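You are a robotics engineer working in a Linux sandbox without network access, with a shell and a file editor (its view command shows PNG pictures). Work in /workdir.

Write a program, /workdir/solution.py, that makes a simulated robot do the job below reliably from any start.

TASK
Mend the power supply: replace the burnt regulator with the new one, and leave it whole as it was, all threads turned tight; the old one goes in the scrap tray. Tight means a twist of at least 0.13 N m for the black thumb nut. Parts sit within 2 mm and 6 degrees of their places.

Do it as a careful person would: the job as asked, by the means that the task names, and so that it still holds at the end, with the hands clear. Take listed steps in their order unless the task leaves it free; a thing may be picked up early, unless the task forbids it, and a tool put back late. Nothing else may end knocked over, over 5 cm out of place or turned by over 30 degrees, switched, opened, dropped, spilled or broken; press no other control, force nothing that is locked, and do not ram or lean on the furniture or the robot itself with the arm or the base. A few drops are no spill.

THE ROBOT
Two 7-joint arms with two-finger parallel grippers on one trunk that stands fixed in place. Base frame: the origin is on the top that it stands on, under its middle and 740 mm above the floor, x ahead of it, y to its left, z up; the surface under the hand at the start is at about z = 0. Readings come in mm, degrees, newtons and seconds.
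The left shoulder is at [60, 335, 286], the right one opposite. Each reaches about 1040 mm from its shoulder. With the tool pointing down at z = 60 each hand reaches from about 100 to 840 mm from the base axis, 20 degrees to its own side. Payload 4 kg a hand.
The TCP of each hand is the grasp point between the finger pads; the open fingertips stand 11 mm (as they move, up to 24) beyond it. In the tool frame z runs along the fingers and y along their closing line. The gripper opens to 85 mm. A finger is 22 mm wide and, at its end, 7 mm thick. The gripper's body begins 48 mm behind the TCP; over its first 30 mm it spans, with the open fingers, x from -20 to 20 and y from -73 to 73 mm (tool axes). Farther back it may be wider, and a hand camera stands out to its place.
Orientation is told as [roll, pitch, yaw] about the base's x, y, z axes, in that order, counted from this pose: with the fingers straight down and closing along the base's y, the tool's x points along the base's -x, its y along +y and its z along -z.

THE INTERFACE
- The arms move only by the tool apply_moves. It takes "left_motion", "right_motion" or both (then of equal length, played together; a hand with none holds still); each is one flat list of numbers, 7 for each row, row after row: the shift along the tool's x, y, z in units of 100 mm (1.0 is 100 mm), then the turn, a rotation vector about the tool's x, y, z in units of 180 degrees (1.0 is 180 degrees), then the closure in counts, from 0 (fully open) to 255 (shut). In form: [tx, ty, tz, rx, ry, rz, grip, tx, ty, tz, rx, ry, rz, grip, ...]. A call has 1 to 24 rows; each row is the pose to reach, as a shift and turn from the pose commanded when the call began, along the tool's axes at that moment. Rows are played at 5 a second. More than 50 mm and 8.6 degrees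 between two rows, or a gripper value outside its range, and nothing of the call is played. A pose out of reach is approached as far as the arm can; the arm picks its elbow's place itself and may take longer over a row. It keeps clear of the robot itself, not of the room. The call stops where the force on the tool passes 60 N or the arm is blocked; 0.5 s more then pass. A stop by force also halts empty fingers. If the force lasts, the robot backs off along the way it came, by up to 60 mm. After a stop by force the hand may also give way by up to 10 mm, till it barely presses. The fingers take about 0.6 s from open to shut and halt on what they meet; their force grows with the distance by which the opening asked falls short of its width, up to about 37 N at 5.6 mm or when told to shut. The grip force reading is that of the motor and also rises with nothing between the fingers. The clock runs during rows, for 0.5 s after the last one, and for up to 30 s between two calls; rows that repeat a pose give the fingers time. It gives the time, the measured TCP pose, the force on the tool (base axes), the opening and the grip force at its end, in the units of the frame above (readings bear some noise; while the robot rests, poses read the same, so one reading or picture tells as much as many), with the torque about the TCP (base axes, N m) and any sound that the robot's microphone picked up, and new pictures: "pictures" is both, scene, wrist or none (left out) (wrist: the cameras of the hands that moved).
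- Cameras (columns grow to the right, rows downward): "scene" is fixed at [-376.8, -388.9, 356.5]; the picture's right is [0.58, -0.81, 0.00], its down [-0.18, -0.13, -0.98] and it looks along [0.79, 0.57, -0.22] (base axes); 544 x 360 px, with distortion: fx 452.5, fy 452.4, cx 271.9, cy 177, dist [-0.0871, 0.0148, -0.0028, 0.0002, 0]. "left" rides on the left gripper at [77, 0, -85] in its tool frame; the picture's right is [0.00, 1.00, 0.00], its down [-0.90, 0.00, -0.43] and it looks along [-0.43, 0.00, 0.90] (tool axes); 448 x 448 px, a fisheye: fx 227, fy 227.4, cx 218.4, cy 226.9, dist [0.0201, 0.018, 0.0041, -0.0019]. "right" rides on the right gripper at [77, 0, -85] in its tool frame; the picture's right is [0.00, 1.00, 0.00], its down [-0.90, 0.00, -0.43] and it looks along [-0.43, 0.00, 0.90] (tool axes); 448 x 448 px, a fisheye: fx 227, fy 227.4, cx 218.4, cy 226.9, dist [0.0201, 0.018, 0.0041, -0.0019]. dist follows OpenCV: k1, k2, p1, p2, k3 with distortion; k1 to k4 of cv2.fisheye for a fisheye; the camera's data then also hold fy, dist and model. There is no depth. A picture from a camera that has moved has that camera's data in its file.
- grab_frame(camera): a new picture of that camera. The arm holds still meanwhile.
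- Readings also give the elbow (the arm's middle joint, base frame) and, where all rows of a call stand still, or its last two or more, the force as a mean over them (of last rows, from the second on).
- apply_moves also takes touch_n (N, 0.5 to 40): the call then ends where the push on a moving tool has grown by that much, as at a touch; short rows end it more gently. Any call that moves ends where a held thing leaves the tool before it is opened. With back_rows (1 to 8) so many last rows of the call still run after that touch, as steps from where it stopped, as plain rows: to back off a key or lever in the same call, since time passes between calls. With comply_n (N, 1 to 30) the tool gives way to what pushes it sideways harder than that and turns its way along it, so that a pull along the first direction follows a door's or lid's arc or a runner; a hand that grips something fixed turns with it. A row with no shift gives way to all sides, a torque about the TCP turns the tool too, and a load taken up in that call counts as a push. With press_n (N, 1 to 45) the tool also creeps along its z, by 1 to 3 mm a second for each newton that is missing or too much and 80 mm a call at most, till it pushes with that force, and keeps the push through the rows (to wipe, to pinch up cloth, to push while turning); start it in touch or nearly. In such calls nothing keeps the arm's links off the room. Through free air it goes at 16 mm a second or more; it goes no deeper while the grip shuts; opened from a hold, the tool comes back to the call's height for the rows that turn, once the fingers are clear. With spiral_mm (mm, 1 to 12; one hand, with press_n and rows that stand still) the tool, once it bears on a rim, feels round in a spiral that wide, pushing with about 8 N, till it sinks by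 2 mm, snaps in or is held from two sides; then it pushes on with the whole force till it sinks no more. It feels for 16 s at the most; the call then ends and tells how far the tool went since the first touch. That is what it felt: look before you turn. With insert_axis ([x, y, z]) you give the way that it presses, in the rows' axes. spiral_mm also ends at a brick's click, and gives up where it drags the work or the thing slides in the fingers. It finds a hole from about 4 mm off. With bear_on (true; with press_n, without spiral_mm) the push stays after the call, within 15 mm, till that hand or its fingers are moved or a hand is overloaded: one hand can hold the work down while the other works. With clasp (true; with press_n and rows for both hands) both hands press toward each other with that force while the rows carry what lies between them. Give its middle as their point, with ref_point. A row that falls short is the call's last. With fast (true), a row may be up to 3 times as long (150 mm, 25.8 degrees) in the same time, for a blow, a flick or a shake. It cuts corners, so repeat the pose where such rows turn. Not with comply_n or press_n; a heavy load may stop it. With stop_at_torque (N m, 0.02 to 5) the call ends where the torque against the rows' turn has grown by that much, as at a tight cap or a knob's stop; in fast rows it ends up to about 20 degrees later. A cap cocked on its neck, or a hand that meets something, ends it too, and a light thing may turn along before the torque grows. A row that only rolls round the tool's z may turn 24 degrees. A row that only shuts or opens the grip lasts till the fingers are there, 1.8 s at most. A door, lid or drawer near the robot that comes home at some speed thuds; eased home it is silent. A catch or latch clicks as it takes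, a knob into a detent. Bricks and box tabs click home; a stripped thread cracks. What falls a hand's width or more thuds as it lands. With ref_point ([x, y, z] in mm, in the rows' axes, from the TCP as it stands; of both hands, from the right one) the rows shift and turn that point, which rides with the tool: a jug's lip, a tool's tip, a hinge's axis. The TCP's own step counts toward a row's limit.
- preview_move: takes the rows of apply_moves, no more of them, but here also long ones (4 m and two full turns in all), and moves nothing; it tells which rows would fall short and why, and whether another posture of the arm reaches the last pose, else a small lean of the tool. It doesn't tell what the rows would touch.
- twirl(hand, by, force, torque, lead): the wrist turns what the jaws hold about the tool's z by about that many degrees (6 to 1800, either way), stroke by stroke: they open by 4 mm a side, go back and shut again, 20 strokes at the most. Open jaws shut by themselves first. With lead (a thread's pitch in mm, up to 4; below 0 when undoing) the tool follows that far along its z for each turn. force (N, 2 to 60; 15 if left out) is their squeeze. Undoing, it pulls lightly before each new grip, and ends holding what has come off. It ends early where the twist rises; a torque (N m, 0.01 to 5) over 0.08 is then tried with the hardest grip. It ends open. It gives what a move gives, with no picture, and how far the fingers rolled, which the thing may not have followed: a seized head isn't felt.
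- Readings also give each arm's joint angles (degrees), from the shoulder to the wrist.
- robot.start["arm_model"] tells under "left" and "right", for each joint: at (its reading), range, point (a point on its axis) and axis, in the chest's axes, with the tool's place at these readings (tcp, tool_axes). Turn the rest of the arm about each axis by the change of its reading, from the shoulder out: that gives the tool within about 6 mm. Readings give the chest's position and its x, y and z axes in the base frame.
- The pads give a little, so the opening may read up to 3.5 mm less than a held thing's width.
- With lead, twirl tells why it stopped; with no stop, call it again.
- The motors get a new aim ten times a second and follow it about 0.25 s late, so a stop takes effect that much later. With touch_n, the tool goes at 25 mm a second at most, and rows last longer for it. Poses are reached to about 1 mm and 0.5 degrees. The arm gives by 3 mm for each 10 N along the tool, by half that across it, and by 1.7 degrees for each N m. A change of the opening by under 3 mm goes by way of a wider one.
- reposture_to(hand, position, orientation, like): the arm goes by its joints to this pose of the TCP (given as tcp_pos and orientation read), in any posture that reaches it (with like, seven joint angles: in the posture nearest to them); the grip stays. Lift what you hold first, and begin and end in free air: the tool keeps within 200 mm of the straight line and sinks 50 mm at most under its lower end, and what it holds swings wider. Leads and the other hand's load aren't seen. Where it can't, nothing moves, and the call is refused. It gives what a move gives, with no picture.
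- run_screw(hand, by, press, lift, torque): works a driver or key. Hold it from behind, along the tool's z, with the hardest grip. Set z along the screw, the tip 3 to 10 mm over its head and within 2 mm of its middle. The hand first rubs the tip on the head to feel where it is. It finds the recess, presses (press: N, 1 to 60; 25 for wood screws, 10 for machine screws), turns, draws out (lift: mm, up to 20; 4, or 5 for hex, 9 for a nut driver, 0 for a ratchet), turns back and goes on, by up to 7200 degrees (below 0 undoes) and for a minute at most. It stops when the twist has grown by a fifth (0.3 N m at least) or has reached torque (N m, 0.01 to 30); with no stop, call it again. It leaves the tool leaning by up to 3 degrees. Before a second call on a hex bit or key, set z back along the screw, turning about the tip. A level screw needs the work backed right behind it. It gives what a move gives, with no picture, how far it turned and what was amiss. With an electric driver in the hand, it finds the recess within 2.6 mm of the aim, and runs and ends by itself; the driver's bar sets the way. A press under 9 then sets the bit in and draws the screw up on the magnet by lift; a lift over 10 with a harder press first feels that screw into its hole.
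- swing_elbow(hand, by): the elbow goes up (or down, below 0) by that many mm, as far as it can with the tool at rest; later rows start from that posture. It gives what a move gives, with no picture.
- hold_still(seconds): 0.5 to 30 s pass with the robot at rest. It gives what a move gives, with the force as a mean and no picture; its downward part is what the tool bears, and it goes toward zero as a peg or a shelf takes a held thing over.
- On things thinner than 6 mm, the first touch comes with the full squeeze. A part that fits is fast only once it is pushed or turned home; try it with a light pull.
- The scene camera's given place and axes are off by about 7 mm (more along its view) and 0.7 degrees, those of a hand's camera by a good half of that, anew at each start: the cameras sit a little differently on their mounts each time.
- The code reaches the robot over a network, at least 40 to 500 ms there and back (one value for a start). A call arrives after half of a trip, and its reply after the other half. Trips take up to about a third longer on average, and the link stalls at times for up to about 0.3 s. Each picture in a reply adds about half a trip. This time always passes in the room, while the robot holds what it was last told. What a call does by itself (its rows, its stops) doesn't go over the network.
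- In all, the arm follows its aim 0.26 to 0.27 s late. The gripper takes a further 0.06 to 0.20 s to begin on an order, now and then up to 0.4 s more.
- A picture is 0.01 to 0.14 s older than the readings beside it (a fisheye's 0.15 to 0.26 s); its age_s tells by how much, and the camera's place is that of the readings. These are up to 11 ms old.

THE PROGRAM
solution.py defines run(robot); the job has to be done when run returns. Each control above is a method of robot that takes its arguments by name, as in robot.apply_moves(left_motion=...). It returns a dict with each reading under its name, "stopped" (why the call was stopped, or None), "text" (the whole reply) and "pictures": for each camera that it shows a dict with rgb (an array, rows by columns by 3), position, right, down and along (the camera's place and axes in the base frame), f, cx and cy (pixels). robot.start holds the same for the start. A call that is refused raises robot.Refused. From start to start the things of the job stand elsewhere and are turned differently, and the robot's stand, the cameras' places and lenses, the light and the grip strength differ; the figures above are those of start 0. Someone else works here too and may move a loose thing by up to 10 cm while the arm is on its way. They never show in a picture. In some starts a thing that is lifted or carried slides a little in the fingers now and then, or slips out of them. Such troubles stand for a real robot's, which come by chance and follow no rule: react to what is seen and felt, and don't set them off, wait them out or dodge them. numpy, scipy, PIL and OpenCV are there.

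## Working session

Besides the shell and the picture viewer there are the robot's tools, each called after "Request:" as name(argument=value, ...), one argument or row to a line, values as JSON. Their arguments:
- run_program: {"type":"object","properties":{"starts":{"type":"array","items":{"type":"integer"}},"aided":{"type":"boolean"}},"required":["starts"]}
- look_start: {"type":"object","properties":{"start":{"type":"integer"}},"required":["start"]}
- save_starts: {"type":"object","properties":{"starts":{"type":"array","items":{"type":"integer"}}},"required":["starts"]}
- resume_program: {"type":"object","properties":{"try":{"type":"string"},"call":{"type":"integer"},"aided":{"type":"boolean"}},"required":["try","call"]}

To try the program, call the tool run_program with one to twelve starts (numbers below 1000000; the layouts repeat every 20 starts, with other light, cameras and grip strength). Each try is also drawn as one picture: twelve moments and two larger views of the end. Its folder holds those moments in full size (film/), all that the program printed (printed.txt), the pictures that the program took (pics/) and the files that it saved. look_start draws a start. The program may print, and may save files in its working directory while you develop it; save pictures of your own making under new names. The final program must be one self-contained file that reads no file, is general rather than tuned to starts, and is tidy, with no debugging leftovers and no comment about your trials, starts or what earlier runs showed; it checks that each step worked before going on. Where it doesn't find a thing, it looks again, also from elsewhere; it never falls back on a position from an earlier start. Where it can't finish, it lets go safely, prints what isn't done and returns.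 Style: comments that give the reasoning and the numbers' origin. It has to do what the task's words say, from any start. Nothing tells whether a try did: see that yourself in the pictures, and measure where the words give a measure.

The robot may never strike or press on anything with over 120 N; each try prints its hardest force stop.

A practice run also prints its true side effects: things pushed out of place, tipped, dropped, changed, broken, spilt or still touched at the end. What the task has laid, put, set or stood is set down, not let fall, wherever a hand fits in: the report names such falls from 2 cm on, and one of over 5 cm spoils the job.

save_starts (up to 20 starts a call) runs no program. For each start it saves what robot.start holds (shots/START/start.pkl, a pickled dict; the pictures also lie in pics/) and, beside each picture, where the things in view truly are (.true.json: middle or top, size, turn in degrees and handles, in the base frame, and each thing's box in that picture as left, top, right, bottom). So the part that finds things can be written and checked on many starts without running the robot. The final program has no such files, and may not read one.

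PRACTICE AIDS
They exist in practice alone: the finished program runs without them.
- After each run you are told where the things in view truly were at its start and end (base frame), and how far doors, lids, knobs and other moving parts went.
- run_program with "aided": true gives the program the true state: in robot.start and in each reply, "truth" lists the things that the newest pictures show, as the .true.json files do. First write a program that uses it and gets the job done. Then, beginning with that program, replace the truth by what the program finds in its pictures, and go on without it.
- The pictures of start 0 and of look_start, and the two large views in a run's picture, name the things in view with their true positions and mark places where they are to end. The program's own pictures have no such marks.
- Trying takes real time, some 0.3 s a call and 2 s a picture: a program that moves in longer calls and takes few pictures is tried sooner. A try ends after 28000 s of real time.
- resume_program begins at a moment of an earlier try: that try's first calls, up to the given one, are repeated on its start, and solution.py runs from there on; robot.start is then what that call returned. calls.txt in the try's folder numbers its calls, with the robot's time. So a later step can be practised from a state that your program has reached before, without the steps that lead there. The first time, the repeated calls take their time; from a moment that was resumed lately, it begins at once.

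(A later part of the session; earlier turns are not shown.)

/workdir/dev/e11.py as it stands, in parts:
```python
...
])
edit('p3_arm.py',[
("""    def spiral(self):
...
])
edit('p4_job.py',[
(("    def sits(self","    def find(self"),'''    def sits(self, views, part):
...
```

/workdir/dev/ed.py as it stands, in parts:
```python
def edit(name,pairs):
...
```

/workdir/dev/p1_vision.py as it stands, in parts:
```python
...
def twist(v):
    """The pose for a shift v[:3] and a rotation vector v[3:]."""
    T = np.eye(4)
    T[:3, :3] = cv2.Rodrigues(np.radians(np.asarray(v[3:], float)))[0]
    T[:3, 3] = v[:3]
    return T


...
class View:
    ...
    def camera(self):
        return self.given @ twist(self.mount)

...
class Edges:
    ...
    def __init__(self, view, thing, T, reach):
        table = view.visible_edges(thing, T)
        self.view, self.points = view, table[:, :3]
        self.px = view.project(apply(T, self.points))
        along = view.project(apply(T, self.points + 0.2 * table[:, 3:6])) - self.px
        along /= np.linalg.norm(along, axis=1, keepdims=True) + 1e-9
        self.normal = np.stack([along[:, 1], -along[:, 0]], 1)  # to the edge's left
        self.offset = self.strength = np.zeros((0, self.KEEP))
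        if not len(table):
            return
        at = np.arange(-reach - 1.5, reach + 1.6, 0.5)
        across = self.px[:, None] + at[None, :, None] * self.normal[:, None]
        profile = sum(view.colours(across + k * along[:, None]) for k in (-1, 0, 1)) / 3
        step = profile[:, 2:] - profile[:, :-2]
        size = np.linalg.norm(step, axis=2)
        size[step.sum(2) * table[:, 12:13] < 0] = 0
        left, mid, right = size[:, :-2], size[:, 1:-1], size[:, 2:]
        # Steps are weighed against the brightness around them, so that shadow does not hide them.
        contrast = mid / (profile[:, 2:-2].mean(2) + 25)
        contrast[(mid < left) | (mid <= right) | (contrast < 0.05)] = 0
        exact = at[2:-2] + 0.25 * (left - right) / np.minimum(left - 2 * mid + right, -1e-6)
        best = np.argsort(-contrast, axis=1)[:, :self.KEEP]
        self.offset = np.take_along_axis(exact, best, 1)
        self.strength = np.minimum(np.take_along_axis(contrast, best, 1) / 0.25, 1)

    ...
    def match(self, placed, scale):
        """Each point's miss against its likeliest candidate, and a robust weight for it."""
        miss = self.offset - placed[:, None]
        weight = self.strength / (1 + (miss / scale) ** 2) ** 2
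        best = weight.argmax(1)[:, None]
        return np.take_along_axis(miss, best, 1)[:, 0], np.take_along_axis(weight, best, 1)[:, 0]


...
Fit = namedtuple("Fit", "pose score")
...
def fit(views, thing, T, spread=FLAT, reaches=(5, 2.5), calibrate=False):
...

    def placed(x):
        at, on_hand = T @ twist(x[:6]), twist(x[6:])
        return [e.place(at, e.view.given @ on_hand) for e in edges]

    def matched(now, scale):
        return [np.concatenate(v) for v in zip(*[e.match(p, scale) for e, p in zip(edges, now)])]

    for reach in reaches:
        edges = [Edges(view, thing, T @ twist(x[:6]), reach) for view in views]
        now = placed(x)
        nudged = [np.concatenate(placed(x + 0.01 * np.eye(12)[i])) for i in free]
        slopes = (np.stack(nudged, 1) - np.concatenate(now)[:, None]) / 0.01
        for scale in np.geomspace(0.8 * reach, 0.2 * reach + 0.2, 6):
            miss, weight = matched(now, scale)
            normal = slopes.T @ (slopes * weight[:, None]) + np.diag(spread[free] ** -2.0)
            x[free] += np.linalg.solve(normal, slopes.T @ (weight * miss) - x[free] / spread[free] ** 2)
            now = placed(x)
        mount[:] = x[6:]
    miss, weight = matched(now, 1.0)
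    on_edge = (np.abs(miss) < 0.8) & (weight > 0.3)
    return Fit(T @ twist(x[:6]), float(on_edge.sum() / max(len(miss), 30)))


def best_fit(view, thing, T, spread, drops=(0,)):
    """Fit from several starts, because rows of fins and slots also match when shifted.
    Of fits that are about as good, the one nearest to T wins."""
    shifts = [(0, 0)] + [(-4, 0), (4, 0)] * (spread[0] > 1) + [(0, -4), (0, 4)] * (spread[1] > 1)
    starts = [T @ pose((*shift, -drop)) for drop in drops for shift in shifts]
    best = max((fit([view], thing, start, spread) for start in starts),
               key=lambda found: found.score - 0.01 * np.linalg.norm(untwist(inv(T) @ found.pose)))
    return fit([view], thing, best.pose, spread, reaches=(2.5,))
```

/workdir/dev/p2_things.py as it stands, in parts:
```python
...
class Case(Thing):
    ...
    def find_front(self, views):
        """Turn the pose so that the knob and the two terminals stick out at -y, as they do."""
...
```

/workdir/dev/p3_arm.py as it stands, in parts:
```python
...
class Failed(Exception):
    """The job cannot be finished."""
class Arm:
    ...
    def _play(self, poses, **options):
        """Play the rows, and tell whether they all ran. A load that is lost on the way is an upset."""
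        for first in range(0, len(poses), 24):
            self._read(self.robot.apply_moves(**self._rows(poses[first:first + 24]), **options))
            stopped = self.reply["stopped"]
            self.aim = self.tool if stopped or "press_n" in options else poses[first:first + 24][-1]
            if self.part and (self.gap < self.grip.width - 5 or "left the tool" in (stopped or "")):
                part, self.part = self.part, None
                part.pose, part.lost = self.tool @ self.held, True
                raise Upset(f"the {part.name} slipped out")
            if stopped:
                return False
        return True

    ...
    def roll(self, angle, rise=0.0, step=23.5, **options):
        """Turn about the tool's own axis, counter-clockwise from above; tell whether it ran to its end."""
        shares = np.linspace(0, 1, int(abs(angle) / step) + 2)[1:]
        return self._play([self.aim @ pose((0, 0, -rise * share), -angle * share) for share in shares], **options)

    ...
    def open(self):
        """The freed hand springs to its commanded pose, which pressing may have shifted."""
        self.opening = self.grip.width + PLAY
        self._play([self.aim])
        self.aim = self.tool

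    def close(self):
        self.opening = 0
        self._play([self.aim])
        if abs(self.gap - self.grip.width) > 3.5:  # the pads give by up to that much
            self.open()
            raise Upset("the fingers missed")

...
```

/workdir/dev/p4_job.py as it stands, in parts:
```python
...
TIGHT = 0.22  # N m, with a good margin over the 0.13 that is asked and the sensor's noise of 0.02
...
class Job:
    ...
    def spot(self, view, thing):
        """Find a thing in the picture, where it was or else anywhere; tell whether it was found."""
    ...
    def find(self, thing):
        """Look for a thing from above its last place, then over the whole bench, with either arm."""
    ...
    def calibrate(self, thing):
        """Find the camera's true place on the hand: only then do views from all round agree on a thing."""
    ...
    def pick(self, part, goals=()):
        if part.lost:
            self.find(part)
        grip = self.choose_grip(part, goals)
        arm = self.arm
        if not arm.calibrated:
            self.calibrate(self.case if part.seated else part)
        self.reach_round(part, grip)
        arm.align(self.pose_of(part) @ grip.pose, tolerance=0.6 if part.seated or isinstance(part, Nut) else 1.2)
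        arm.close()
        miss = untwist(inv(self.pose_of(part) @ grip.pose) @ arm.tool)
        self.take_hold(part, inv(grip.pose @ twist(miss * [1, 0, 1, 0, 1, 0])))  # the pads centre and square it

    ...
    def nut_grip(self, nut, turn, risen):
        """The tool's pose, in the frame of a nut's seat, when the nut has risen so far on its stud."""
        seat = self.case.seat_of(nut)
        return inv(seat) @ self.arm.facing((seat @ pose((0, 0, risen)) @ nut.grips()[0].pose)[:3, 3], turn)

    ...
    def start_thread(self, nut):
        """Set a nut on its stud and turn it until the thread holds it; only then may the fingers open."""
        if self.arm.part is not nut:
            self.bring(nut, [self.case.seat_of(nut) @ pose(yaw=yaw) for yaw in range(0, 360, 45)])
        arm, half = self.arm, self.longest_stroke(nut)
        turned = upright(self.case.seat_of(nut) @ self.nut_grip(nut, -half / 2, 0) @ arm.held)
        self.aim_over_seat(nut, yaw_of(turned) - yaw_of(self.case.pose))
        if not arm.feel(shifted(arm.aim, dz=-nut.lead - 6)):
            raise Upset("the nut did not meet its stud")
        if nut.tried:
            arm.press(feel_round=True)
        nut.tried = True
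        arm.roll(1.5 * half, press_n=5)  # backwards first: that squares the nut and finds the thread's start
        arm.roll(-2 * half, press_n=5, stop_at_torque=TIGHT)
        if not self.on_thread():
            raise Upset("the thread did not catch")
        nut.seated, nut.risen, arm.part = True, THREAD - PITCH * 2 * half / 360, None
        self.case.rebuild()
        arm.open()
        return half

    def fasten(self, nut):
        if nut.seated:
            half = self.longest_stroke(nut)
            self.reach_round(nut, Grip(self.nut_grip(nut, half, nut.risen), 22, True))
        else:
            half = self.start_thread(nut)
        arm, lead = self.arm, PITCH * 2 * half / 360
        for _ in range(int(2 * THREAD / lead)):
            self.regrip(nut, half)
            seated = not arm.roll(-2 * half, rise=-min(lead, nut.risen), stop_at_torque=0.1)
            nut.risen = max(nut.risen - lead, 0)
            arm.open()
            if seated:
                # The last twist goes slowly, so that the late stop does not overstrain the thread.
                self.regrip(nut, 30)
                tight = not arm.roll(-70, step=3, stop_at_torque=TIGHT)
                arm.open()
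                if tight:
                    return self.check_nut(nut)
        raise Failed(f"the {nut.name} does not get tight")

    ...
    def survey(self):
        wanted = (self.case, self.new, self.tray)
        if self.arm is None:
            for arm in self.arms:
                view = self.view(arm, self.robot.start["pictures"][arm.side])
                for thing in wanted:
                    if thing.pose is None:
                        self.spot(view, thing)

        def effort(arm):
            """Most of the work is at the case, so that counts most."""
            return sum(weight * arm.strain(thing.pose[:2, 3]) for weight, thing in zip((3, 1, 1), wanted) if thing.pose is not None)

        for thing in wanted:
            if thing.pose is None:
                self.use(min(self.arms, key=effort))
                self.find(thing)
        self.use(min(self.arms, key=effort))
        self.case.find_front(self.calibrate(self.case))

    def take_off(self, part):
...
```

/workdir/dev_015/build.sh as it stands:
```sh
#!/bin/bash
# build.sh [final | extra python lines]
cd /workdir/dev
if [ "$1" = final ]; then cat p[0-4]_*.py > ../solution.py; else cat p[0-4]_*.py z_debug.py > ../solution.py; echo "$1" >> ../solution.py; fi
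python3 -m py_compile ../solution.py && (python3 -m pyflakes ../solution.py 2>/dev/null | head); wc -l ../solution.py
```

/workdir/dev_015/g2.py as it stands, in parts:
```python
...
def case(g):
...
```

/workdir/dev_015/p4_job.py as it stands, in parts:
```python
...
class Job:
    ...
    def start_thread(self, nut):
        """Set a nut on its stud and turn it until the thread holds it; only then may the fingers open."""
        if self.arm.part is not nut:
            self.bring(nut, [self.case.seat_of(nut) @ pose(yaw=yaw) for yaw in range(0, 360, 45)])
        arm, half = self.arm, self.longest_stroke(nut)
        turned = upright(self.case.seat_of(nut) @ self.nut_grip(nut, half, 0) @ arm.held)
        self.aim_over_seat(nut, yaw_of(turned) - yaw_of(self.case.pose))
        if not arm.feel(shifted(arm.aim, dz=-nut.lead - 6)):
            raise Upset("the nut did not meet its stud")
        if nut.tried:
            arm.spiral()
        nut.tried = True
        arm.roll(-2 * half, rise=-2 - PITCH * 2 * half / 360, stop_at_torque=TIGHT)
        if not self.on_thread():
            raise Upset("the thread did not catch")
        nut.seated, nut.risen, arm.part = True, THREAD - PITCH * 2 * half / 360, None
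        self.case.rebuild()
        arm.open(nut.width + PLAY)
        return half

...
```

View /workdir/start0/pics/000_right.png

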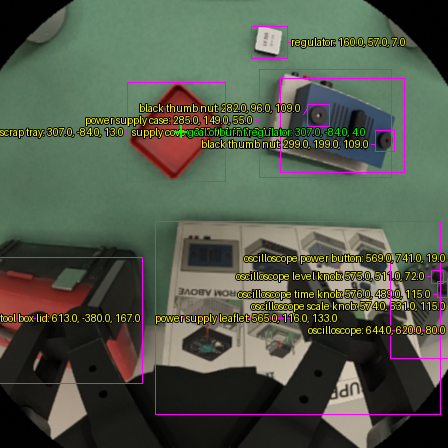

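```bash
cd /workdir; ls; cat dev/lk.py dev/tools.py dev/ed.py dev/lg.sh; nproc; free -g
```

```text
__pycache__
dev
dev_015
pics
runs
shots
solution.py
start0
survey.py
from tools import *
import pickle
from ds import picmap
class FakeRobot:
    start={f'{s}_{k}':v for s in('left','right') for k,v in dict(tcp_pos=[0,0,0],orientation=[0,0,0],finger_gap=85).items()}
NAMES={'power supply':'power supply case','new regulator':'regulator','cover':'supply cover','fan':'cooling fan','first nut':'black thumb nut','second nut':'black thumb nut'}
def looks(run):
    run=run if '/' in run else '/workdir/runs/'+run
    out={}; f=open(run+'/looks.pkl','rb'); pm=picmap(run)
    while True:
        try: d=pickle.load(f)
        except EOFError: break
        d['file']=pm[d['n']]; d['run']=os.path.basename(run); out[d['n']]=d
    return out
def rebuild(d,mount=None):
    job=Job(FakeRobot()); a=job.arm=next(a for a in job.arms if a.side==d['side'])
    a.tool,a.gap,a.mount,a.mat,a.held,a.calibrated=d['tool'],d['gap'],np.array(d['mount'] if mount is None else mount,float),d['mat'],d['held'],d['calibrated']
    job.by={t.name:t for t in (job.case,job.tray,*job.parts)}
    for n,(p,s,l) in d['things'].items():
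        t=job.by[n]; t.pose=p; t.lost=l
        if s is not None: t.seated=s
    a.part=job.by[d['part']] if d['part'] else None
    if a.part: a.grip=a.part.grips()[0]
    job.case.rebuild(); return job,job.view(a,load(d['file']))
def truth(d,name,near=None):
    c=[t for t in d['truth'] if t['name']==NAMES.get(name,name) and 'centre' in t]
    if not c: return None
    t=c[0] if near is None else min(c,key=lambda t:np.hypot(*(near[:2,3]-t['centre'][:2])))
    T=pose((*t['centre'][:2],t['foot_top_z'][0]),t['yaw'])
    return T@pose((0,6,0)) if name=='power supply' else T
import sys,glob,json,os
exec(''.join(open(f).read() for f in sorted(glob.glob('/workdir/dev/p[0-4]_*.py'))))
from geo import load, ortho
CAM=np.eye(4); CAM[:3,:3]=np.array([[0,1,0],[-0.9027,0,-0.4302],[-0.4302,0,0.9027]]).T; CAM[:3,3]=[77,0,-85]
def mkview(f,mount,gap=85,things=(),mat=None):
    p=load(f); v=View(p,np.array(mount,float),{},mat); v.tool=v.given@inv(CAM); v.hiders={'hand':(hand_shape(gap),v.tool),**{t:(t.shape,t.pose) for t in things}}; v.name=f; return v
def draw(v,items,sc=3,crop=None,size=200):
    im=cv2.resize((255*(v.rgb[:,:,::-1]/255)**0.7).astype(np.uint8),None,fx=sc,fy=sc,interpolation=cv2.INTER_CUBIC)
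    for thing,T in items:
        e=Edges(v,thing,T,2.5); miss,w=e.match(np.zeros(len(e.px)),1.0)
        for p,m,ww in zip(e.px,miss,w):
            cv2.circle(im,tuple(int(round(c)) for c in (p+0.5)*sc-0.5),1,(0,255,0) if abs(m)<0.8 and ww>0.3 else (0,0,255),-1)
    if crop is None:
        c=np.clip(v.project(items[0][1][:3,3]),size/2,448-size/2).astype(int); crop=(c[0]-size//2,c[1]-size//2,c[0]+size//2,c[1]+size//2)
    return im[crop[1]*sc:crop[3]*sc,crop[0]*sc:crop[2]*sc]
def tile(ims,cols,out='/workdir/pics/a.png'):
    H=max(i.shape[0] for i in ims);W=max(i.shape[1] for i in ims)
    ims=[np.pad(i,((0,H-i.shape[0]),(0,W-i.shape[1]),(0,0))) for i in ims]
    while len(ims)%cols: ims.append(np.zeros_like(ims[0]))
    cv2.imwrite(out,np.vstack([np.hstack(ims[i:i+cols]) for i in range(0,len(ims),cols)]))
def P(T): return np.r_[T[:3,3],yaw_of(T),tilt_of(T)].round(1).tolist()
np.set_printoptions(suppress=True,linewidth=170)
def edit(name,pairs):
    p=open(name).read()
    for a,b in pairs:
        if isinstance(a,tuple):
            i=p.index(a[0]); j=p.index(a[1],i+1) if a[1] else len(p); p=p[:i]+b+p[j:]
        else:
            assert p.count(a)>=1,a; p=p.replace(a,b)
    open(name,'w').write(p)
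#!/bin/bash
# lg.sh run from to
awk -v a=${2:-0} -v b=${3:-99999} '{n=substr($1,2)+0; if(n>=a&&n<=b)print}' /workdir/runs/$1/log.txt | sed -E 's/stopped in row/row/; s/\((right|left) hand\): //; s/the force on the tool changed.*/touch/; s/the torque grew.*/torque/; s/ \(1 is at the shoulder\)//; s/; another posture.*/ AP/; s/hand would fall short: row [0-9, ]*//' | cut -c1-200
2
               total        used        free      shared  buff/cache   available
Mem:               3           0           3           0           0           3
Swap:              0           0           0
```

```bash
cd /workdir/dev; cp -r /workdir/dev /workdir/dev_021; cat x_nut.py; cat x_tight.py; cat x_drop.py; grep -h LANDED /workdir/runs/017_*/log.txt | cut -c1-220
```

```text
def tn(job):
    job.robot.grab_frame(camera=job.arm.side); a=job.arm
    c=[t for t in _S['truth'] if 'nut' in t['name'] and 'centre' in t]
    if not c: return dict(tilt=-1,centre=[0,0,0],yaw=0,foot_top_z=[0,0])
    return min(c,key=lambda t:np.hypot(*(a.tool[:2,3]-t['centre'][:2])))
def staged(a,stages):
    for o in stages: a.opening=o; a._play([a.aim])
def nut_exp(job,nut):
    if _S.get('nx'): raise Failed('upset in experiment')
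    _S['nx']=1
    nut=job.nuts[0]; a=job.arm; _close=Arm.close
    rng=np.random.default_rng(int(abs(job.robot.start['right_tcp_pos'][0]*1000+job.robot.start['left_tcp_pos'][1]*77)))
    g=job.choose_grip(nut,[]); a=job.arm; job.reach_round(nut,g); a.align(nut.pose@g.pose)
    for k in range(12):
        v=k%3; staged(a,([],[25],[25,20])[v]); a.close(); t=tn(job); log('CLOSE',v,t['tilt'],a.gap); a.open(); a.align(nut.pose@g.pose)
    a.rise()
    for k in range(10):
        tilted,back=((1,1),(0,0),(1,1),(1,0),(0,1))[k%5]
        def close(s):
            for i in range(8):
                _close(s); t=tn(job)
                if (t['tilt']>=6 if tilted else t['tilt']<=2) or i==7: break
                s.open(); s.roll(rng.uniform(-8,8))
            _S['tilt']=t['tilt']
        Arm.close=close
        try: job.bring(nut,[job.case.seat_of(nut)@pose(yaw=y) for y in range(0,360,45)])
        except Upset as u: log('upset',u); Arm.close=_close; continue
        Arm.close=_close; a=job.arm
        try:
            half=job.longest_stroke(nut)
            turned=upright(job.case.seat_of(nut)@job.nut_grip(nut,-half/2 if back else half,0)@a.held)
            job.aim_over_seat(nut,yaw_of(turned)-yaw_of(job.case.pose)); a.feel(shifted(a.aim,dz=-nut.lead-6)); t0=tn(job); z0=a.tool[2,3]
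            if back: a.roll(1.5*half,press_n=5); t1=tn(job); f1=a.reading('ft_force')
            else: t1=t0; f1=None
            a.roll(-2*half,press_n=5,stop_at_torque=TIGHT); t2=tn(job); f2=a.reading('ft_force'); T2=a.reading('torque'); z2=a.tool[2,3]
            ok=job.on_thread()
            log('THREAD tilted',tilted,'back',back,'ok',ok,'tilts',t0['tilt'],t1['tilt'],t2['tilt'],'z',t0['centre'][2],t1['centre'][2],t2['centre'][2],'dz',round(z2-z0,1),f1,f2,T2)
            if ok:
                nut.seated,nut.risen,a.part=True,THREAD-PITCH*2*half/360,None; job.case.rebuild(); a.open(); job.unscrew(nut)
            job.set_aside()
        except Upset as u:
            log('upset',u)
            if 'passed' in (a.reply['stopped'] or ''): raise Failed('boom')
            job.take_off(nut)
    job.attempt(job.fasten,(nut,))
    job.reach_round(nut,Grip(job.nut_grip(nut,0,0),22,True)); a.close(); out=[]
    for k in range(14):
        a._play([a.aim@pose(yaw=-2)]*2); out.append((round(yaw_of(a.tool),1),a.reading('torque')[2]))
    log('UNDO',out); out=[]
    for k in range(20):
        a._play([a.aim@pose(yaw=2)]*2); out.append((round(yaw_of(a.tool),1),a.reading('torque')[2]))
        if abs(out[-1][1])>0.3: break
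    log('REDO',out); a.open()
HOOK={2:nut_exp}; LAST=2
def tn(job):
    job.robot.grab_frame(camera=job.arm.side); a=job.arm
    c=[t for t in _S['truth'] if 'nut' in t['name'] and 'centre' in t]; k=[t for t in _S['truth'] if 'case' in t['name'] and 'centre' in t]
    if not c or not k: return None
    t=min(c,key=lambda t:np.hypot(*(a.tool[:2,3]-t['centre'][:2])))
    return round(wrap(t['yaw']-k[0]['yaw'])),k[0]['yaw']
def exp1(job,nut):
    a=job.arm; job.reach_round(nut,Grip(job.nut_grip(nut,60,0),22,True)); a.align(job.case.seat_of(nut)@job.nut_grip(nut,60,0)); a.close(); y0=yaw_of(a.tool)
    for d,n in ((3,12),(-4,36)):
        for k in range(n):
            a._play([a.aim@pose(yaw=-d)]); T=[a.reading('torque')[2]]
            for _ in range(2): a._play([a.aim]); T.append(a.reading('torque')[2])
            log('CURVE',round(wrap(yaw_of(a.tool)-y0)),tn(job),T,a.gap)
    a.open()
def exp2(job,nut):
    a=job.arm; job.reach_round(nut,Grip(job.nut_grip(nut,0,0),22,True)); a.close(); a.roll(70,step=8); a.open(); log('LOOSE',tn(job))
    for th in (0.1,0.13,0.16,0.22,0.22,0.22,0.3,0.3):
        job.regrip(nut,30); y0=yaw_of(a.tool); s=not a.roll(-70,step=3,stop_at_torque=th); T=a.reading('torque')[2]; y=round(wrap(yaw_of(a.tool)-y0)); a.open(); log('THRESH',th,s,y,T,tn(job))
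    job.regrip(nut,0); a.roll(100,step=8); a.open(); log('LOOSE',tn(job))
    for th in (0.1,0.13,0.16,0.2,0.3,0.4):
        job.regrip(nut,30); r=job.robot.twirl(hand=a.side,by=120,torque=th,lead=0.8); a._read(r); a.aim=a.tool; a.opening=36
        log('TWIRL',th,r['stopped'],[l for l in r['text'].split('\n') if not l.startswith(('left_','right_','chest','t:','stopped'))],tn(job))
    a.open()
HOOK={1:exp1,2:exp2}; LAST=2
def drop_test(job,part):
    rng=_S.setdefault('rng',np.random.default_rng(int(abs(job.robot.start['right_tcp_pos'][0]*1000+job.robot.start['left_tcp_pos'][1]*77))))
    def true(part):
        c=[t for t in _S['truth'] if t['name']==_NAMES.get(part.name,part.name) and 'centre' in t]
        if isinstance(part,Nut) and len(c)==2:
            o=next(n for n in job.nuts if n is not part); oT=job.pose_of(o); c.sort(key=lambda t:-np.hypot(*(oT[:2,3]-t['centre'][:2])))
        return c[0] if c else None
    modes=['radius'] if isinstance(part,Nut) or rng.random()<0.3 else ['height','radius']
    for mode in modes:
        plan_drop(mode,rng.uniform(110,134) if mode=='height' else rng.uniform(5,90))
        try: job.take_off(part)
        except Upset as u: log('upset',u)
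        if not part.lost: return
        a=job.arm; a.opening=85
        for z,turn in ((200,-70),(270,0),(200,70)):
            st=a.facing((*part.pose[:2,3],z),turn)
            if a.reaches(st): a.travel(st); v=job.look()
        t=true(part)
        if t is None: raise Failed('gone')
        rel=apply(inv(job.case.pose),t['centre']).round()
        log('LANDED',part.name,mode,'rel',rel,'foot/top',t['foot_top_z'],'yaw',round(wrap(t['yaw']-yaw_of(job.case.pose))),'tilt',t['tilt'])
        if t['foot_top_z'][0]<5: part.pose,part.lost=pose((*t['centre'][:2],0),t['yaw']),False; return
        if isinstance(part,Nut) or not job.sits(v,part): raise Failed('on the case')
def HK(i): return lambda job,part=None: drop_test(job,part or job.burnt)
_first=None
def hook(i):
    def f(job,part=None):
        k=int(abs(job.robot.start['right_tcp_pos'][0]*10+job.robot.start['left_tcp_pos'][1]*10))%5
        if i<(1,2,3,4,4)[k]: return job.take_off(part)
        return drop_test(job,part or job.burnt)
    return f
HOOK={i:hook(i) for i in range(1,7)}; LAST=6
[184 352] LANDED second nut radius rel [-21.  -2. 109.] foot/top [103.0, 115.0] yaw 155 tilt 0
[101 224] LANDED first nut radius rel [190.  -5.  11.] foot/top [-4.0, 27.0] yaw 86 tilt 90
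[182 410] LANDED second nut radius rel [-55. -26. 109.] foot/top [103.0, 115.0] yaw 169 tilt 0
[194 410] LANDED cover height rel [ 0.  0. 84.] foot/top [48.0, 120.0] yaw 1 tilt 0
[226 452] LANDED cover radius rel [ 15. 116.  36.] foot/top [-16.0, 89.0] yaw 5 tilt 164
[254 489] LANDED fan height rel [ 1.  0. 91.] foot/top [83.0, 98.0] yaw 1 tilt 0
[284 530] LANDED fan radius rel [  43. -130.    8.] foot/top [0.0, 15.0] yaw 17 tilt 180
[312 568] LANDED heat sink height rel [ -2. -34.  70.] foot/top [48.0, 93.0] yaw 3 tilt 21
[220 403] LANDED fan height rel [-1.  1. 91.] foot/top [83.0, 98.0] yaw 0 tilt 0
[251 436] LANDED fan radius rel [163.  -3.   8.] foot/top [0.0, 15.0] yaw -169 tilt 180
[278 467] LANDED heat sink height rel [-1.  1. 76.] foot/top [62.0, 90.0] yaw 1 tilt 0
[308 500] LANDED heat sink radius rel [102.  38.  46.] foot/top [0.0, 91.0] yaw -45 tilt 54
[338 534] LANDED burnt regulator radius rel [312.  86.   7.] foot/top [0.0, 14.0] yaw 8 tilt 0
[199 378] LANDED cover height rel [-1. -0. 84.] foot/top [48.0, 120.0] yaw 0 tilt 0
[233 417] LANDED cover radius rel [247.  90.  36.] foot/top [0.0, 72.0] yaw -153 tilt 180
[261 449] LANDED fan height rel [-1. -1. 91.] foot/top [83.0, 98.0] yaw 0 tilt 0
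[292 483] LANDED fan radius rel [-6. 12. 94.] foot/top [82.0, 105.0] yaw -5 tilt 9
[101 180] LANDED first nut radius rel [ 49. -68.   6.] foot/top [0.0, 12.0] yaw -87 tilt 180
[179 326] LANDED second nut radius rel [-37. -20. 109.] foot/top [103.0, 115.0] yaw 141 tilt 0
[107 191] LANDED first nut radius rel [ 15. -11. 114.] foot/top [103.0, 125.0] yaw -92 tilt 90
[193 392] LANDED cover radius rel [188.  61.  58.] foot/top [-13.0, 129.0] yaw -166 tilt 138
[223 429] LANDED fan radius rel [ 51. -81.  25.] foot/top [0.0, 50.0] yaw 88 tilt 90
[250 463] LANDED heat sink height rel [ 0.  1. 76.] foot/top [62.0, 90.0] yaw 0 tilt 0
[280 501] LANDED heat sink radius rel [-71. -90.  14.] foot/top [-9.0, 37.0] yaw -179 tilt 169
[307 537] LANDED burnt regulator height rel [ 1.  1. 55.] foot/top [48.0, 62.0] yaw 1 tilt 0
[337 575] LANDED burnt regulator radius rel [ 2. 11. 60.] foot/top [53.0, 67.0] yaw -28 tilt 0
[106 227] LANDED first nut radius rel [-32.  -6. 112.] foot/top [98.0, 126.0] yaw 119 tilt 38
[183 357] LANDED second nut radius rel [ 34.   9. 109.] foot/top [103.0, 115.0] yaw 129 tilt 0
[225 401] LANDED fan height rel [-0. -1. 91.] foot/top [83.0, 98.0] yaw 0 tilt 0
[257 434] LANDED fan radius rel [ 16. 154.   8.] foot/top [0.0, 15.0] yaw 104 tilt 180
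[285 465] LANDED heat sink height rel [ 3. -1. 88.] foot/top [74.0, 102.0] yaw -1 tilt 0
[107 199] LANDED first nut radius rel [20. 71.  6.] foot/top [0.0, 12.0] yaw 39 tilt 0
[188 356] LANDED second nut radius rel [-45.  22. 109.] foot/top [103.0, 115.0] yaw 139 tilt 0
```

```bash
cd /workdir/runs; ls; grep -h "left the tool" 0{14,15,16,18,20,21}*/log.txt | cut -c1-260; grep -h "force on the tool pass" */log.txt | cut -c1-300 | head; cat 018_start50/log.txt | grep -n "stopped" | tail -5 | cut -c1-400
```

```text
002_start1
003_start9
004_start0
005_start0
006_start0
007_start0
008_start0
009_start0
010_start0
011_start0
012_start0
013_start0
013_start1
014_start0
015_start1
015_start2
015_start3
016_start0
016_start10
016_start14
016_start15
016_start18
016_start3
016_start5
016_start9
017_start21
017_start22
017_start23
017_start24
017_start26
017_start27
017_start28
017_start31
017_start32
017_start33
017_start36
017_start37
018_start40
018_start41
018_start42
018_start43
018_start44
018_start45
018_start46
018_start47
018_start48
018_start49
018_start50
018_start51
019_start50
020_start60
020_start61
020_start62
020_start63
020_start64
020_start65
020_start66
020_start67
020_start68
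020_start70
021_start60
021_start63
[119 238]   move {'touch_n': 6} [121.7, 152.8, 118.6] [0.0, 0.0, -37.2] F [-0.4, 0.8, -0.4] T [0.0, -0.01, 0.03] gap 0.2 stopped in row 5 (right hand): the held thing left the tool; the commanded  heard: thud
[269 478]   move {} [277.9, -247.3, 146.9] [0.2, 0.0, -89.2] F [-0.6, -0.2, 1.1] T [0.0, -0.01, 0.02] gap 0.2 stopped in row 12 (right hand): the held thing left the tool; the commanded
[204 416]   move {} [249.4, -73.2, 158.9] [0.1, 0.1, -108.0] F [0.6, -1.0, 0.2] T [-0.01, 0.02, 0.0] gap 0.2 stopped in row 6 (right hand): the held thing left the tool; the commanded 
[273 508]   move {} [276.4, -248.8, 100.0] [-0.1, 0.1, -89.0] F [0.1, -0.5, 0.0] T [0.0, -0.03, 0.0] gap 0.2 stopped in row 8 (right hand): the held thing left the tool; the commanded 
[329 467]   move {} [133.3, 151.3, 122.7] [0.0, 0.0, 0.7] F [-0.8, 0.5, -0.4] T [-0.01, 0.0, 0.01] gap 0.0 stopped in row 10 (right hand): the held thing left the tool; the commanded
[393 566]   move {'touch_n': 6} [191.7, 55.7, 82.4] [0.0, 0.3, 14.9] F [-0.4, 0.1, -0.4] T [0.03, 0.01, -0.01] gap 0.0 stopped in row 7 (right hand): the held thing left the tool; the commanded 
[471 669]   move {'touch_n': 6} [142.5, 141.3, 46.2] [0.1, 0.4, 14.9] F [-0.4, 0.5, 0.0] T [-0.01, -0.01, 0.01] gap 0.0 stopped in row 9 (right hand): the held thing left the tool; the commanded 
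[856 1392]   move {} [139.4, 152.9, 158.2] [0.2, 0.2, -13.7] F [-0.3, 0.3, 0.6] T [0.05, -0.02, 0.03] gap 0.0 stopped in row 8 (right hand): the held thing left the tool; the commanded  heard: thud
[937 1316]   move {} [479.3, -0.5, 162.0] [0.2, -0.2, 123.7] F [-0.2, -0.9, -0.4] T [0.01, -0.02, 0.01] gap 0.0 stopped in row 22 (left hand): the held thing left the tool; the commanded  heard: thud
[552 960]   move {'press_n': 5} [192.2, 108.3, 186.8] [13.1, 15.0, -142.5] F [16.5, -2.3, 6.1] T [0.24, 1.66, -0.08] gap 0.0 stopped in row 2 (right hand): the force on the tool passed its limit at 16 the right upper arm leant on something, up to 64778 N heard: thud, thud, thud, thud hardest press o
168:[468 789]   move {'touch_n': 4} [124.8, 75.1, 134.8] [0.3, -0.3, 39.9] F [-1.7, 2.2, -0.2] T [0.04, 0.05, 0.01] gap 22.0 stopped in row 4 (left hand): the force on the tool changed by as much as w
179:[510 897]   move {'stop_at_torque': 0.1} [126.6, 77.1, 129.3] [-0.4, 0.0, 126.9] F [1.0, 0.1, 0.9] T [-0.03, 0.12, 0.02] gap 21.8 stopped in row 6 (left hand): the torque grew by the amount asked; the comm
180:[514 904]   move {'stop_at_torque': 0.22} [126.9, 76.7, 129.2] [-0.2, 0.1, 116.8] F [1.5, 1.0, 0.9] T [-0.13, 0.1, -0.03] gap 21.9 stopped in row 8 (left hand): the torque grew by the amount asked; the comm
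193:[551 958]   move {'touch_n': 4} [152.5, 176.3, 135.7] [-0.1, 0.1, -165.1] F [0.3, 0.4, -0.1] T [-0.02, 0.0, 0.01] gap 22.9 stopped in row 3 (right hand): the force on the tool changed by as much as 
194:[552 960]   move {'press_n': 5} [192.2, 108.3, 186.8] [13.1, 15.0, -142.5] F [16.5, -2.3, 6.1] T [0.24, 1.66, -0.08] gap 0.0 stopped in row 2 (right hand): the force on the tool passed its limit at 16 the right upper arm leant on something, up to 64778 N heard: thud, thud, thud, thud hardest press of base, trunk or arm so far: 62105 N stops so far: 1, the hardest at 160 N
```

```bash
cd /workdir/runs; grep -h CURVE 021_start60/log.txt | cut -c1-120 | tail -26; grep -h CURVE 021_start63/log.txt | cut -c1-120 | tail -26;  grep -h THRESH 021*/log.txt; cat 016_start10/printed.txt | tail -5; ls 016_start10
```

```text
[128 107] CURVE -8 (-6, -100.0) [0.14, 0.04, 0.03] 22.0
[132 110] CURVE -12 (-10, -100.0) [0.05, 0.07, 0.05] 22.0
[136 112] CURVE -16 (-13, -100.0) [0.11, -0.01, -0.02] 22.0
[140 115] CURVE -20 (-14, -100.0) [0.12, 0.01, 0.09] 21.4
[144 118] CURVE -24 (-16, -100.0) [0.13, 0.1, 0.01] 21.4
[148 120] CURVE -28 (-18, -100.0) [0.2, 0.02, -0.01] 21.4
[152 123] CURVE -32 (-21, -100.0) [0.13, 0.19, 0.07] 21.4
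[156 125] CURVE -36 (-24, -100.0) [0.28, -0.01, -0.13] 21.4
[160 128] CURVE -40 (-26, -100.0) [0.22, 0.2, 0.04] 21.4
[164 130] CURVE -44 (-29, -100.0) [0.15, 0.12, -0.04] 22.0
[168 133] CURVE -48 (-29, -100.0) [0.07, -0.04, 0.1] 22.0
[172 136] CURVE -52 (-30, -100.0) [0.25, 0.1, 0.02] 22.0
[176 138] CURVE -56 (-30, -100.0) [0.14, -0.07, 0.0] 22.0
[180 141] CURVE -60 (-30, -100.0) [0.18, 0.04, -0.01] 21.7
[184 143] CURVE -64 (-31, -100.0) [0.34, 0.2, 0.19] 21.7
[188 146] CURVE -68 (-32, -100.0) [0.3, 0.19, 0.07] 21.7
[192 148] CURVE -72 (-34, -100.0) [0.3, 0.2, 0.08] 22.2
[196 151] CURVE -76 (-34, -100.0) [0.23, 0.1, -0.03] 22.2
[200 154] CURVE -80 (-34, -100.0) [0.12, 0.13, 0.05] 22.2
[204 156] CURVE -84 (-35, -100.0) [0.04, -0.09, 0.09] 21.4
[208 159] CURVE -88 (-35, -100.0) [0.15, 0.01, 0.0] 21.4
[212 161] CURVE -92 (-35, -100.0) [0.25, 0.25, -0.04] 21.4
[216 164] CURVE -96 (-35, -100.0) [0.15, 0.2, 0.09] 21.8
[220 166] CURVE -100 (-36, -100.0) [0.22, 0.23, 0.11] 21.8
[224 169] CURVE -104 (-36, -100.0) [0.24, 0.2, 0.01] 21.8
[228 172] CURVE -108 (-36, -100.0) [0.14, 0.16, -0.15] 21.4
[127 141] CURVE -8 (-9, -119.0) [0.08, -0.06, 0.06] 22.1
[131 144] CURVE -12 (-13, -119.0) [0.13, 0.06, 0.03] 22.1
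[135 148] CURVE -16 (-17, -119.0) [0.14, 0.11, 0.04] 22.1
[139 152] CURVE -20 (-21, -119.0) [0.26, 0.04, -0.03] 22.1
[143 155] CURVE -24 (-25, -119.0) [0.22, 0.1, 0.03] 22.1
[147 159] CURVE -28 (-29, -119.0) [0.27, 0.29, -0.07] 22.1
[151 162] CURVE -32 (-32, -119.0) [0.31, 0.02, 0.08] 22.1
[155 166] CURVE -36 (-32, -119.0) [0.19, 0.26, 0.13] 22.1
[159 169] CURVE -40 (-33, -119.0) [0.26, 0.06, -0.04] 22.1
[163 173] CURVE -44 (-33, -119.0) [0.2, 0.16, 0.13] 21.5
[167 176] CURVE -48 (-35, -119.0) [0.23, 0.13, 0.14] 21.5
[171 180] CURVE -52 (-38, -119.0) [0.34, 0.01, 0.05] 21.5
[175 183] CURVE -56 (-40, -119.0) [0.3, 0.13, 0.19] 21.5
[179 187] CURVE -60 (-41, -119.0) [0.39, 0.22, 0.29] 21.9
[183 190] CURVE -64 (-42, -119.0) [0.2, 0.03, 0.17] 21.9
[187 194] CURVE -68 (-42, -119.0) [0.19, -0.08, 0.18] 21.9
[191 197] CURVE -72 (-42, -119.0) [0.16, 0.02, -0.19] 21.9
[195 201] CURVE -76 (-42, -119.0) [0.1, 0.15, -0.21] 21.6
[199 204] CURVE -80 (-42, -119.0) [0.25, 0.11, 0.17] 21.6
[203 208] CURVE -84 (-43, -119.0) [0.26, 0.27, 0.22] 22.1
[207 211] CURVE -88 (-43, -119.0) [0.24, 0.14, -0.02] 22.1
[211 215] CURVE -92 (-44, -119.0) [0.18, 0.27, -0.16] 22.1
[215 218] CURVE -96 (-44, -119.0) [0.19, 0.13, 0.11] 22.1
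[219 222] CURVE -100 (-44, -119.0) [0.23, 0.09, 0.0] 21.6
[223 226] CURVE -104 (-45, -119.0) [0.32, 0.14, 0.21] 21.6
[227 229] CURVE -108 (-46, -119.0) [0.35, 0.28, 0.14] 21.6
[248 197] THRESH 0.1 False -70 0.07 (1, -100.0)
[253 202] THRESH 0.13 True -9 0.0 (-8, -100.0)
[258 207] THRESH 0.16 True -7 -0.08 (-14, -100.0)
[264 213] THRESH 0.22 True -9 -0.1 (-23, -100.0)
[269 218] THRESH 0.22 True -5 -0.16 (-22, -100.0)
[274 222] THRESH 0.22 True -5 -0.16 (-22, -100.0)
[280 232] THRESH 0.3 True -38 -0.15 (-32, -100.0)
[285 238] THRESH 0.3 True -20 -0.17 (-33, -100.0)
[246 260] THRESH 0.1 False -70 0.09 (-1, -119.0)
[251 267] THRESH 0.13 True -8 0.02 (-8, -119.0)
[256 273] THRESH 0.16 True -6 -0.13 (-13, -119.0)
[261 280] THRESH 0.22 True -13 -0.21 (-27, -119.0)
[267 286] THRESH 0.22 True -1 -0.08 (-27, -119.0)
[272 292] THRESH 0.22 True -1 -0.11 (-27, -119.0)
[277 297] THRESH 0.3 True -2 -0.22 (-28, -119.0)
[282 303] THRESH 0.3 True -4 -0.09 (-28, -119.0)
[755] Trying again: the power supply was not where it was last seen.
[765] Trying again: the power supply was not where it was last seen.
[775] Trying again: the power supply was not where it was last seen.
[785] Trying again: the power supply was not where it was last seen.
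[785] Stopped: the step went wrong ten times. Not done: screw the second nut tight.
calls.txt
film
film.png
log.txt
looks.pkl
pics
printed.txt
solution.py
state_0_0.pkl
state_164_3.pkl
state_186_4.pkl
state_210_5.pkl
state_233_6.pkl
state_23_1.pkl
state_257_7.pkl
state_269_7.pkl
state_306_7.pkl
state_338_7.pkl
state_368_7.pkl
state_398_7.pkl
state_430_7.pkl
state_460_7.pkl
state_494_8.pkl
state_525_9.pkl
state_555_10.pkl
state_589_11.pkl
state_669_12.pkl
state_695_12.pkl
state_705_12.pkl
state_715_12.pkl
state_725_12.pkl
state_735_12.pkl
state_745_12.pkl
state_755_12.pkl
state_765_12.pkl
state_775_12.pkl
state_94_2.pkl
```

```bash
cd /workdir/dev; cat t8.py; cat > e12.py <<'EOF'
from ed import edit
edit('p1_vision.py',[
("""        self.offset = self.strength = np.zeros((0, self.KEEP))
""","""        # The shapes are true to about 0.6 mm, which close by is more than the picture's 0.9 px.
        distance = np.linalg.norm(T[:3, 3] + (0, 0, thing.size[2] / 2) - view.camera()[:3, 3])
        self.slack = max(0.9, 0.6 * view.focal[0] / distance)
        self.offset = self.strength = np.zeros((0, self.KEEP))
"""),
(("    def matched(now, scale):","    for reach in reaches:"),""),
("""            miss, weight = matched(now, scale)
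""","""            miss, weight = map(np.concatenate, zip(*[e.match(p, scale) for e, p in zip(edges, now)]))
"""),
(("    miss, weight = matched(now, 1.0)","def best_fit"),"""    on_edge = np.concatenate([e.match(p, e.slack)[1] > 0.3 for e, p in zip(edges, now)])
    return Fit(T @ twist(x[:6]), float(on_edge.sum() / max(len(on_edge), 30)))


"""),
])
edit('p3_arm.py',[
("""            if self.part and (self.gap""","""            if "passed its limit" in (stopped or ""):
                raise Failed("the hand has struck something")
            if self.part and (self.gap"""),
("""    def close(self):
        self.opening = 0
        self._play([self.aim])
""","""    def close(self, gently=False):
        \"\"\"Fingers that shut at full speed tip a light part that stands loose, so they pause just before it.\"\"\"
        for self.opening in (self.grip.width + 3, 0) if gently else (0,):
            self._play([self.aim])
"""),
])
edit('p4_job.py',[
("""        arm.close()
        miss =""","""        arm.close(gently=True)
        miss ="""),
("self.nut_grip(nut, -half / 2, 0)","self.nut_grip(nut, half, 0)"),
("""        arm.roll(1.5 * half, press_n=5)  # backwards first: that squares the nut and finds the thread's start
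""",""),
("""                tight = not arm.roll(-70, step=3, stop_at_torque=TIGHT)
                arm.open()
""","""                tight = not arm.roll(-70, step=3, stop_at_torque=TIGHT)
                arm.roll(-20, step=3)  # the reading chatters; this is safe, as the pads slip at 0.3 N m
                arm.open()
"""),
("""            for arm in self.arms:
                view = self.view(arm, self.robot.start["pictures"][arm.side])
                for thing in wanted:
                    if thing.pose is None:
                        self.spot(view, thing)
""","""            for thing in wanted:
                any(self.spot(self.view(arm, self.robot.start["pictures"][arm.side]), thing) for arm in self.arms)
"""),
("""        self.case.find_front(self.calibrate(self.case))
""","""        views = self.calibrate(self.case)
        self.case.find_front(views)
        for thing in (self.new, self.tray):  # now without the camera's error
            for view in views:
                view.hiders[self.case] = (self.case.shape, self.case.pose)
            if not any(self.spot(view, thing) for view in views[1:3]):
                self.find(thing)
"""),
])
EOF
python3 e12.py; ./build.sh ""; python3 t8.py 42/423
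```

```text
from lk import *
import sys
ims=[]
for a in sys.argv[1:]:
    run,n=a.split('/'); d=looks('018_start'+run)[int(n)]; job,v=rebuild(d); c=job.case
    f=best_fit(v,c,c.pose,FLAT); print(a,round(f.score,2),P(f.pose),P(truth(d,'power supply')),d['mount'].round(1))
    ims.append(draw(v,[(c,f.pose)],sc=2,size=260))
tile(ims,3)
1517 ../solution.py
42/423 0.57 [330.7, 226.7, 0.0, -47.6, 0.0] [331.4, 227.1, 0.0, -47.0, 0.0] [ 0.1  5.   2.2 -0.5 -0.6 -0.2]
```

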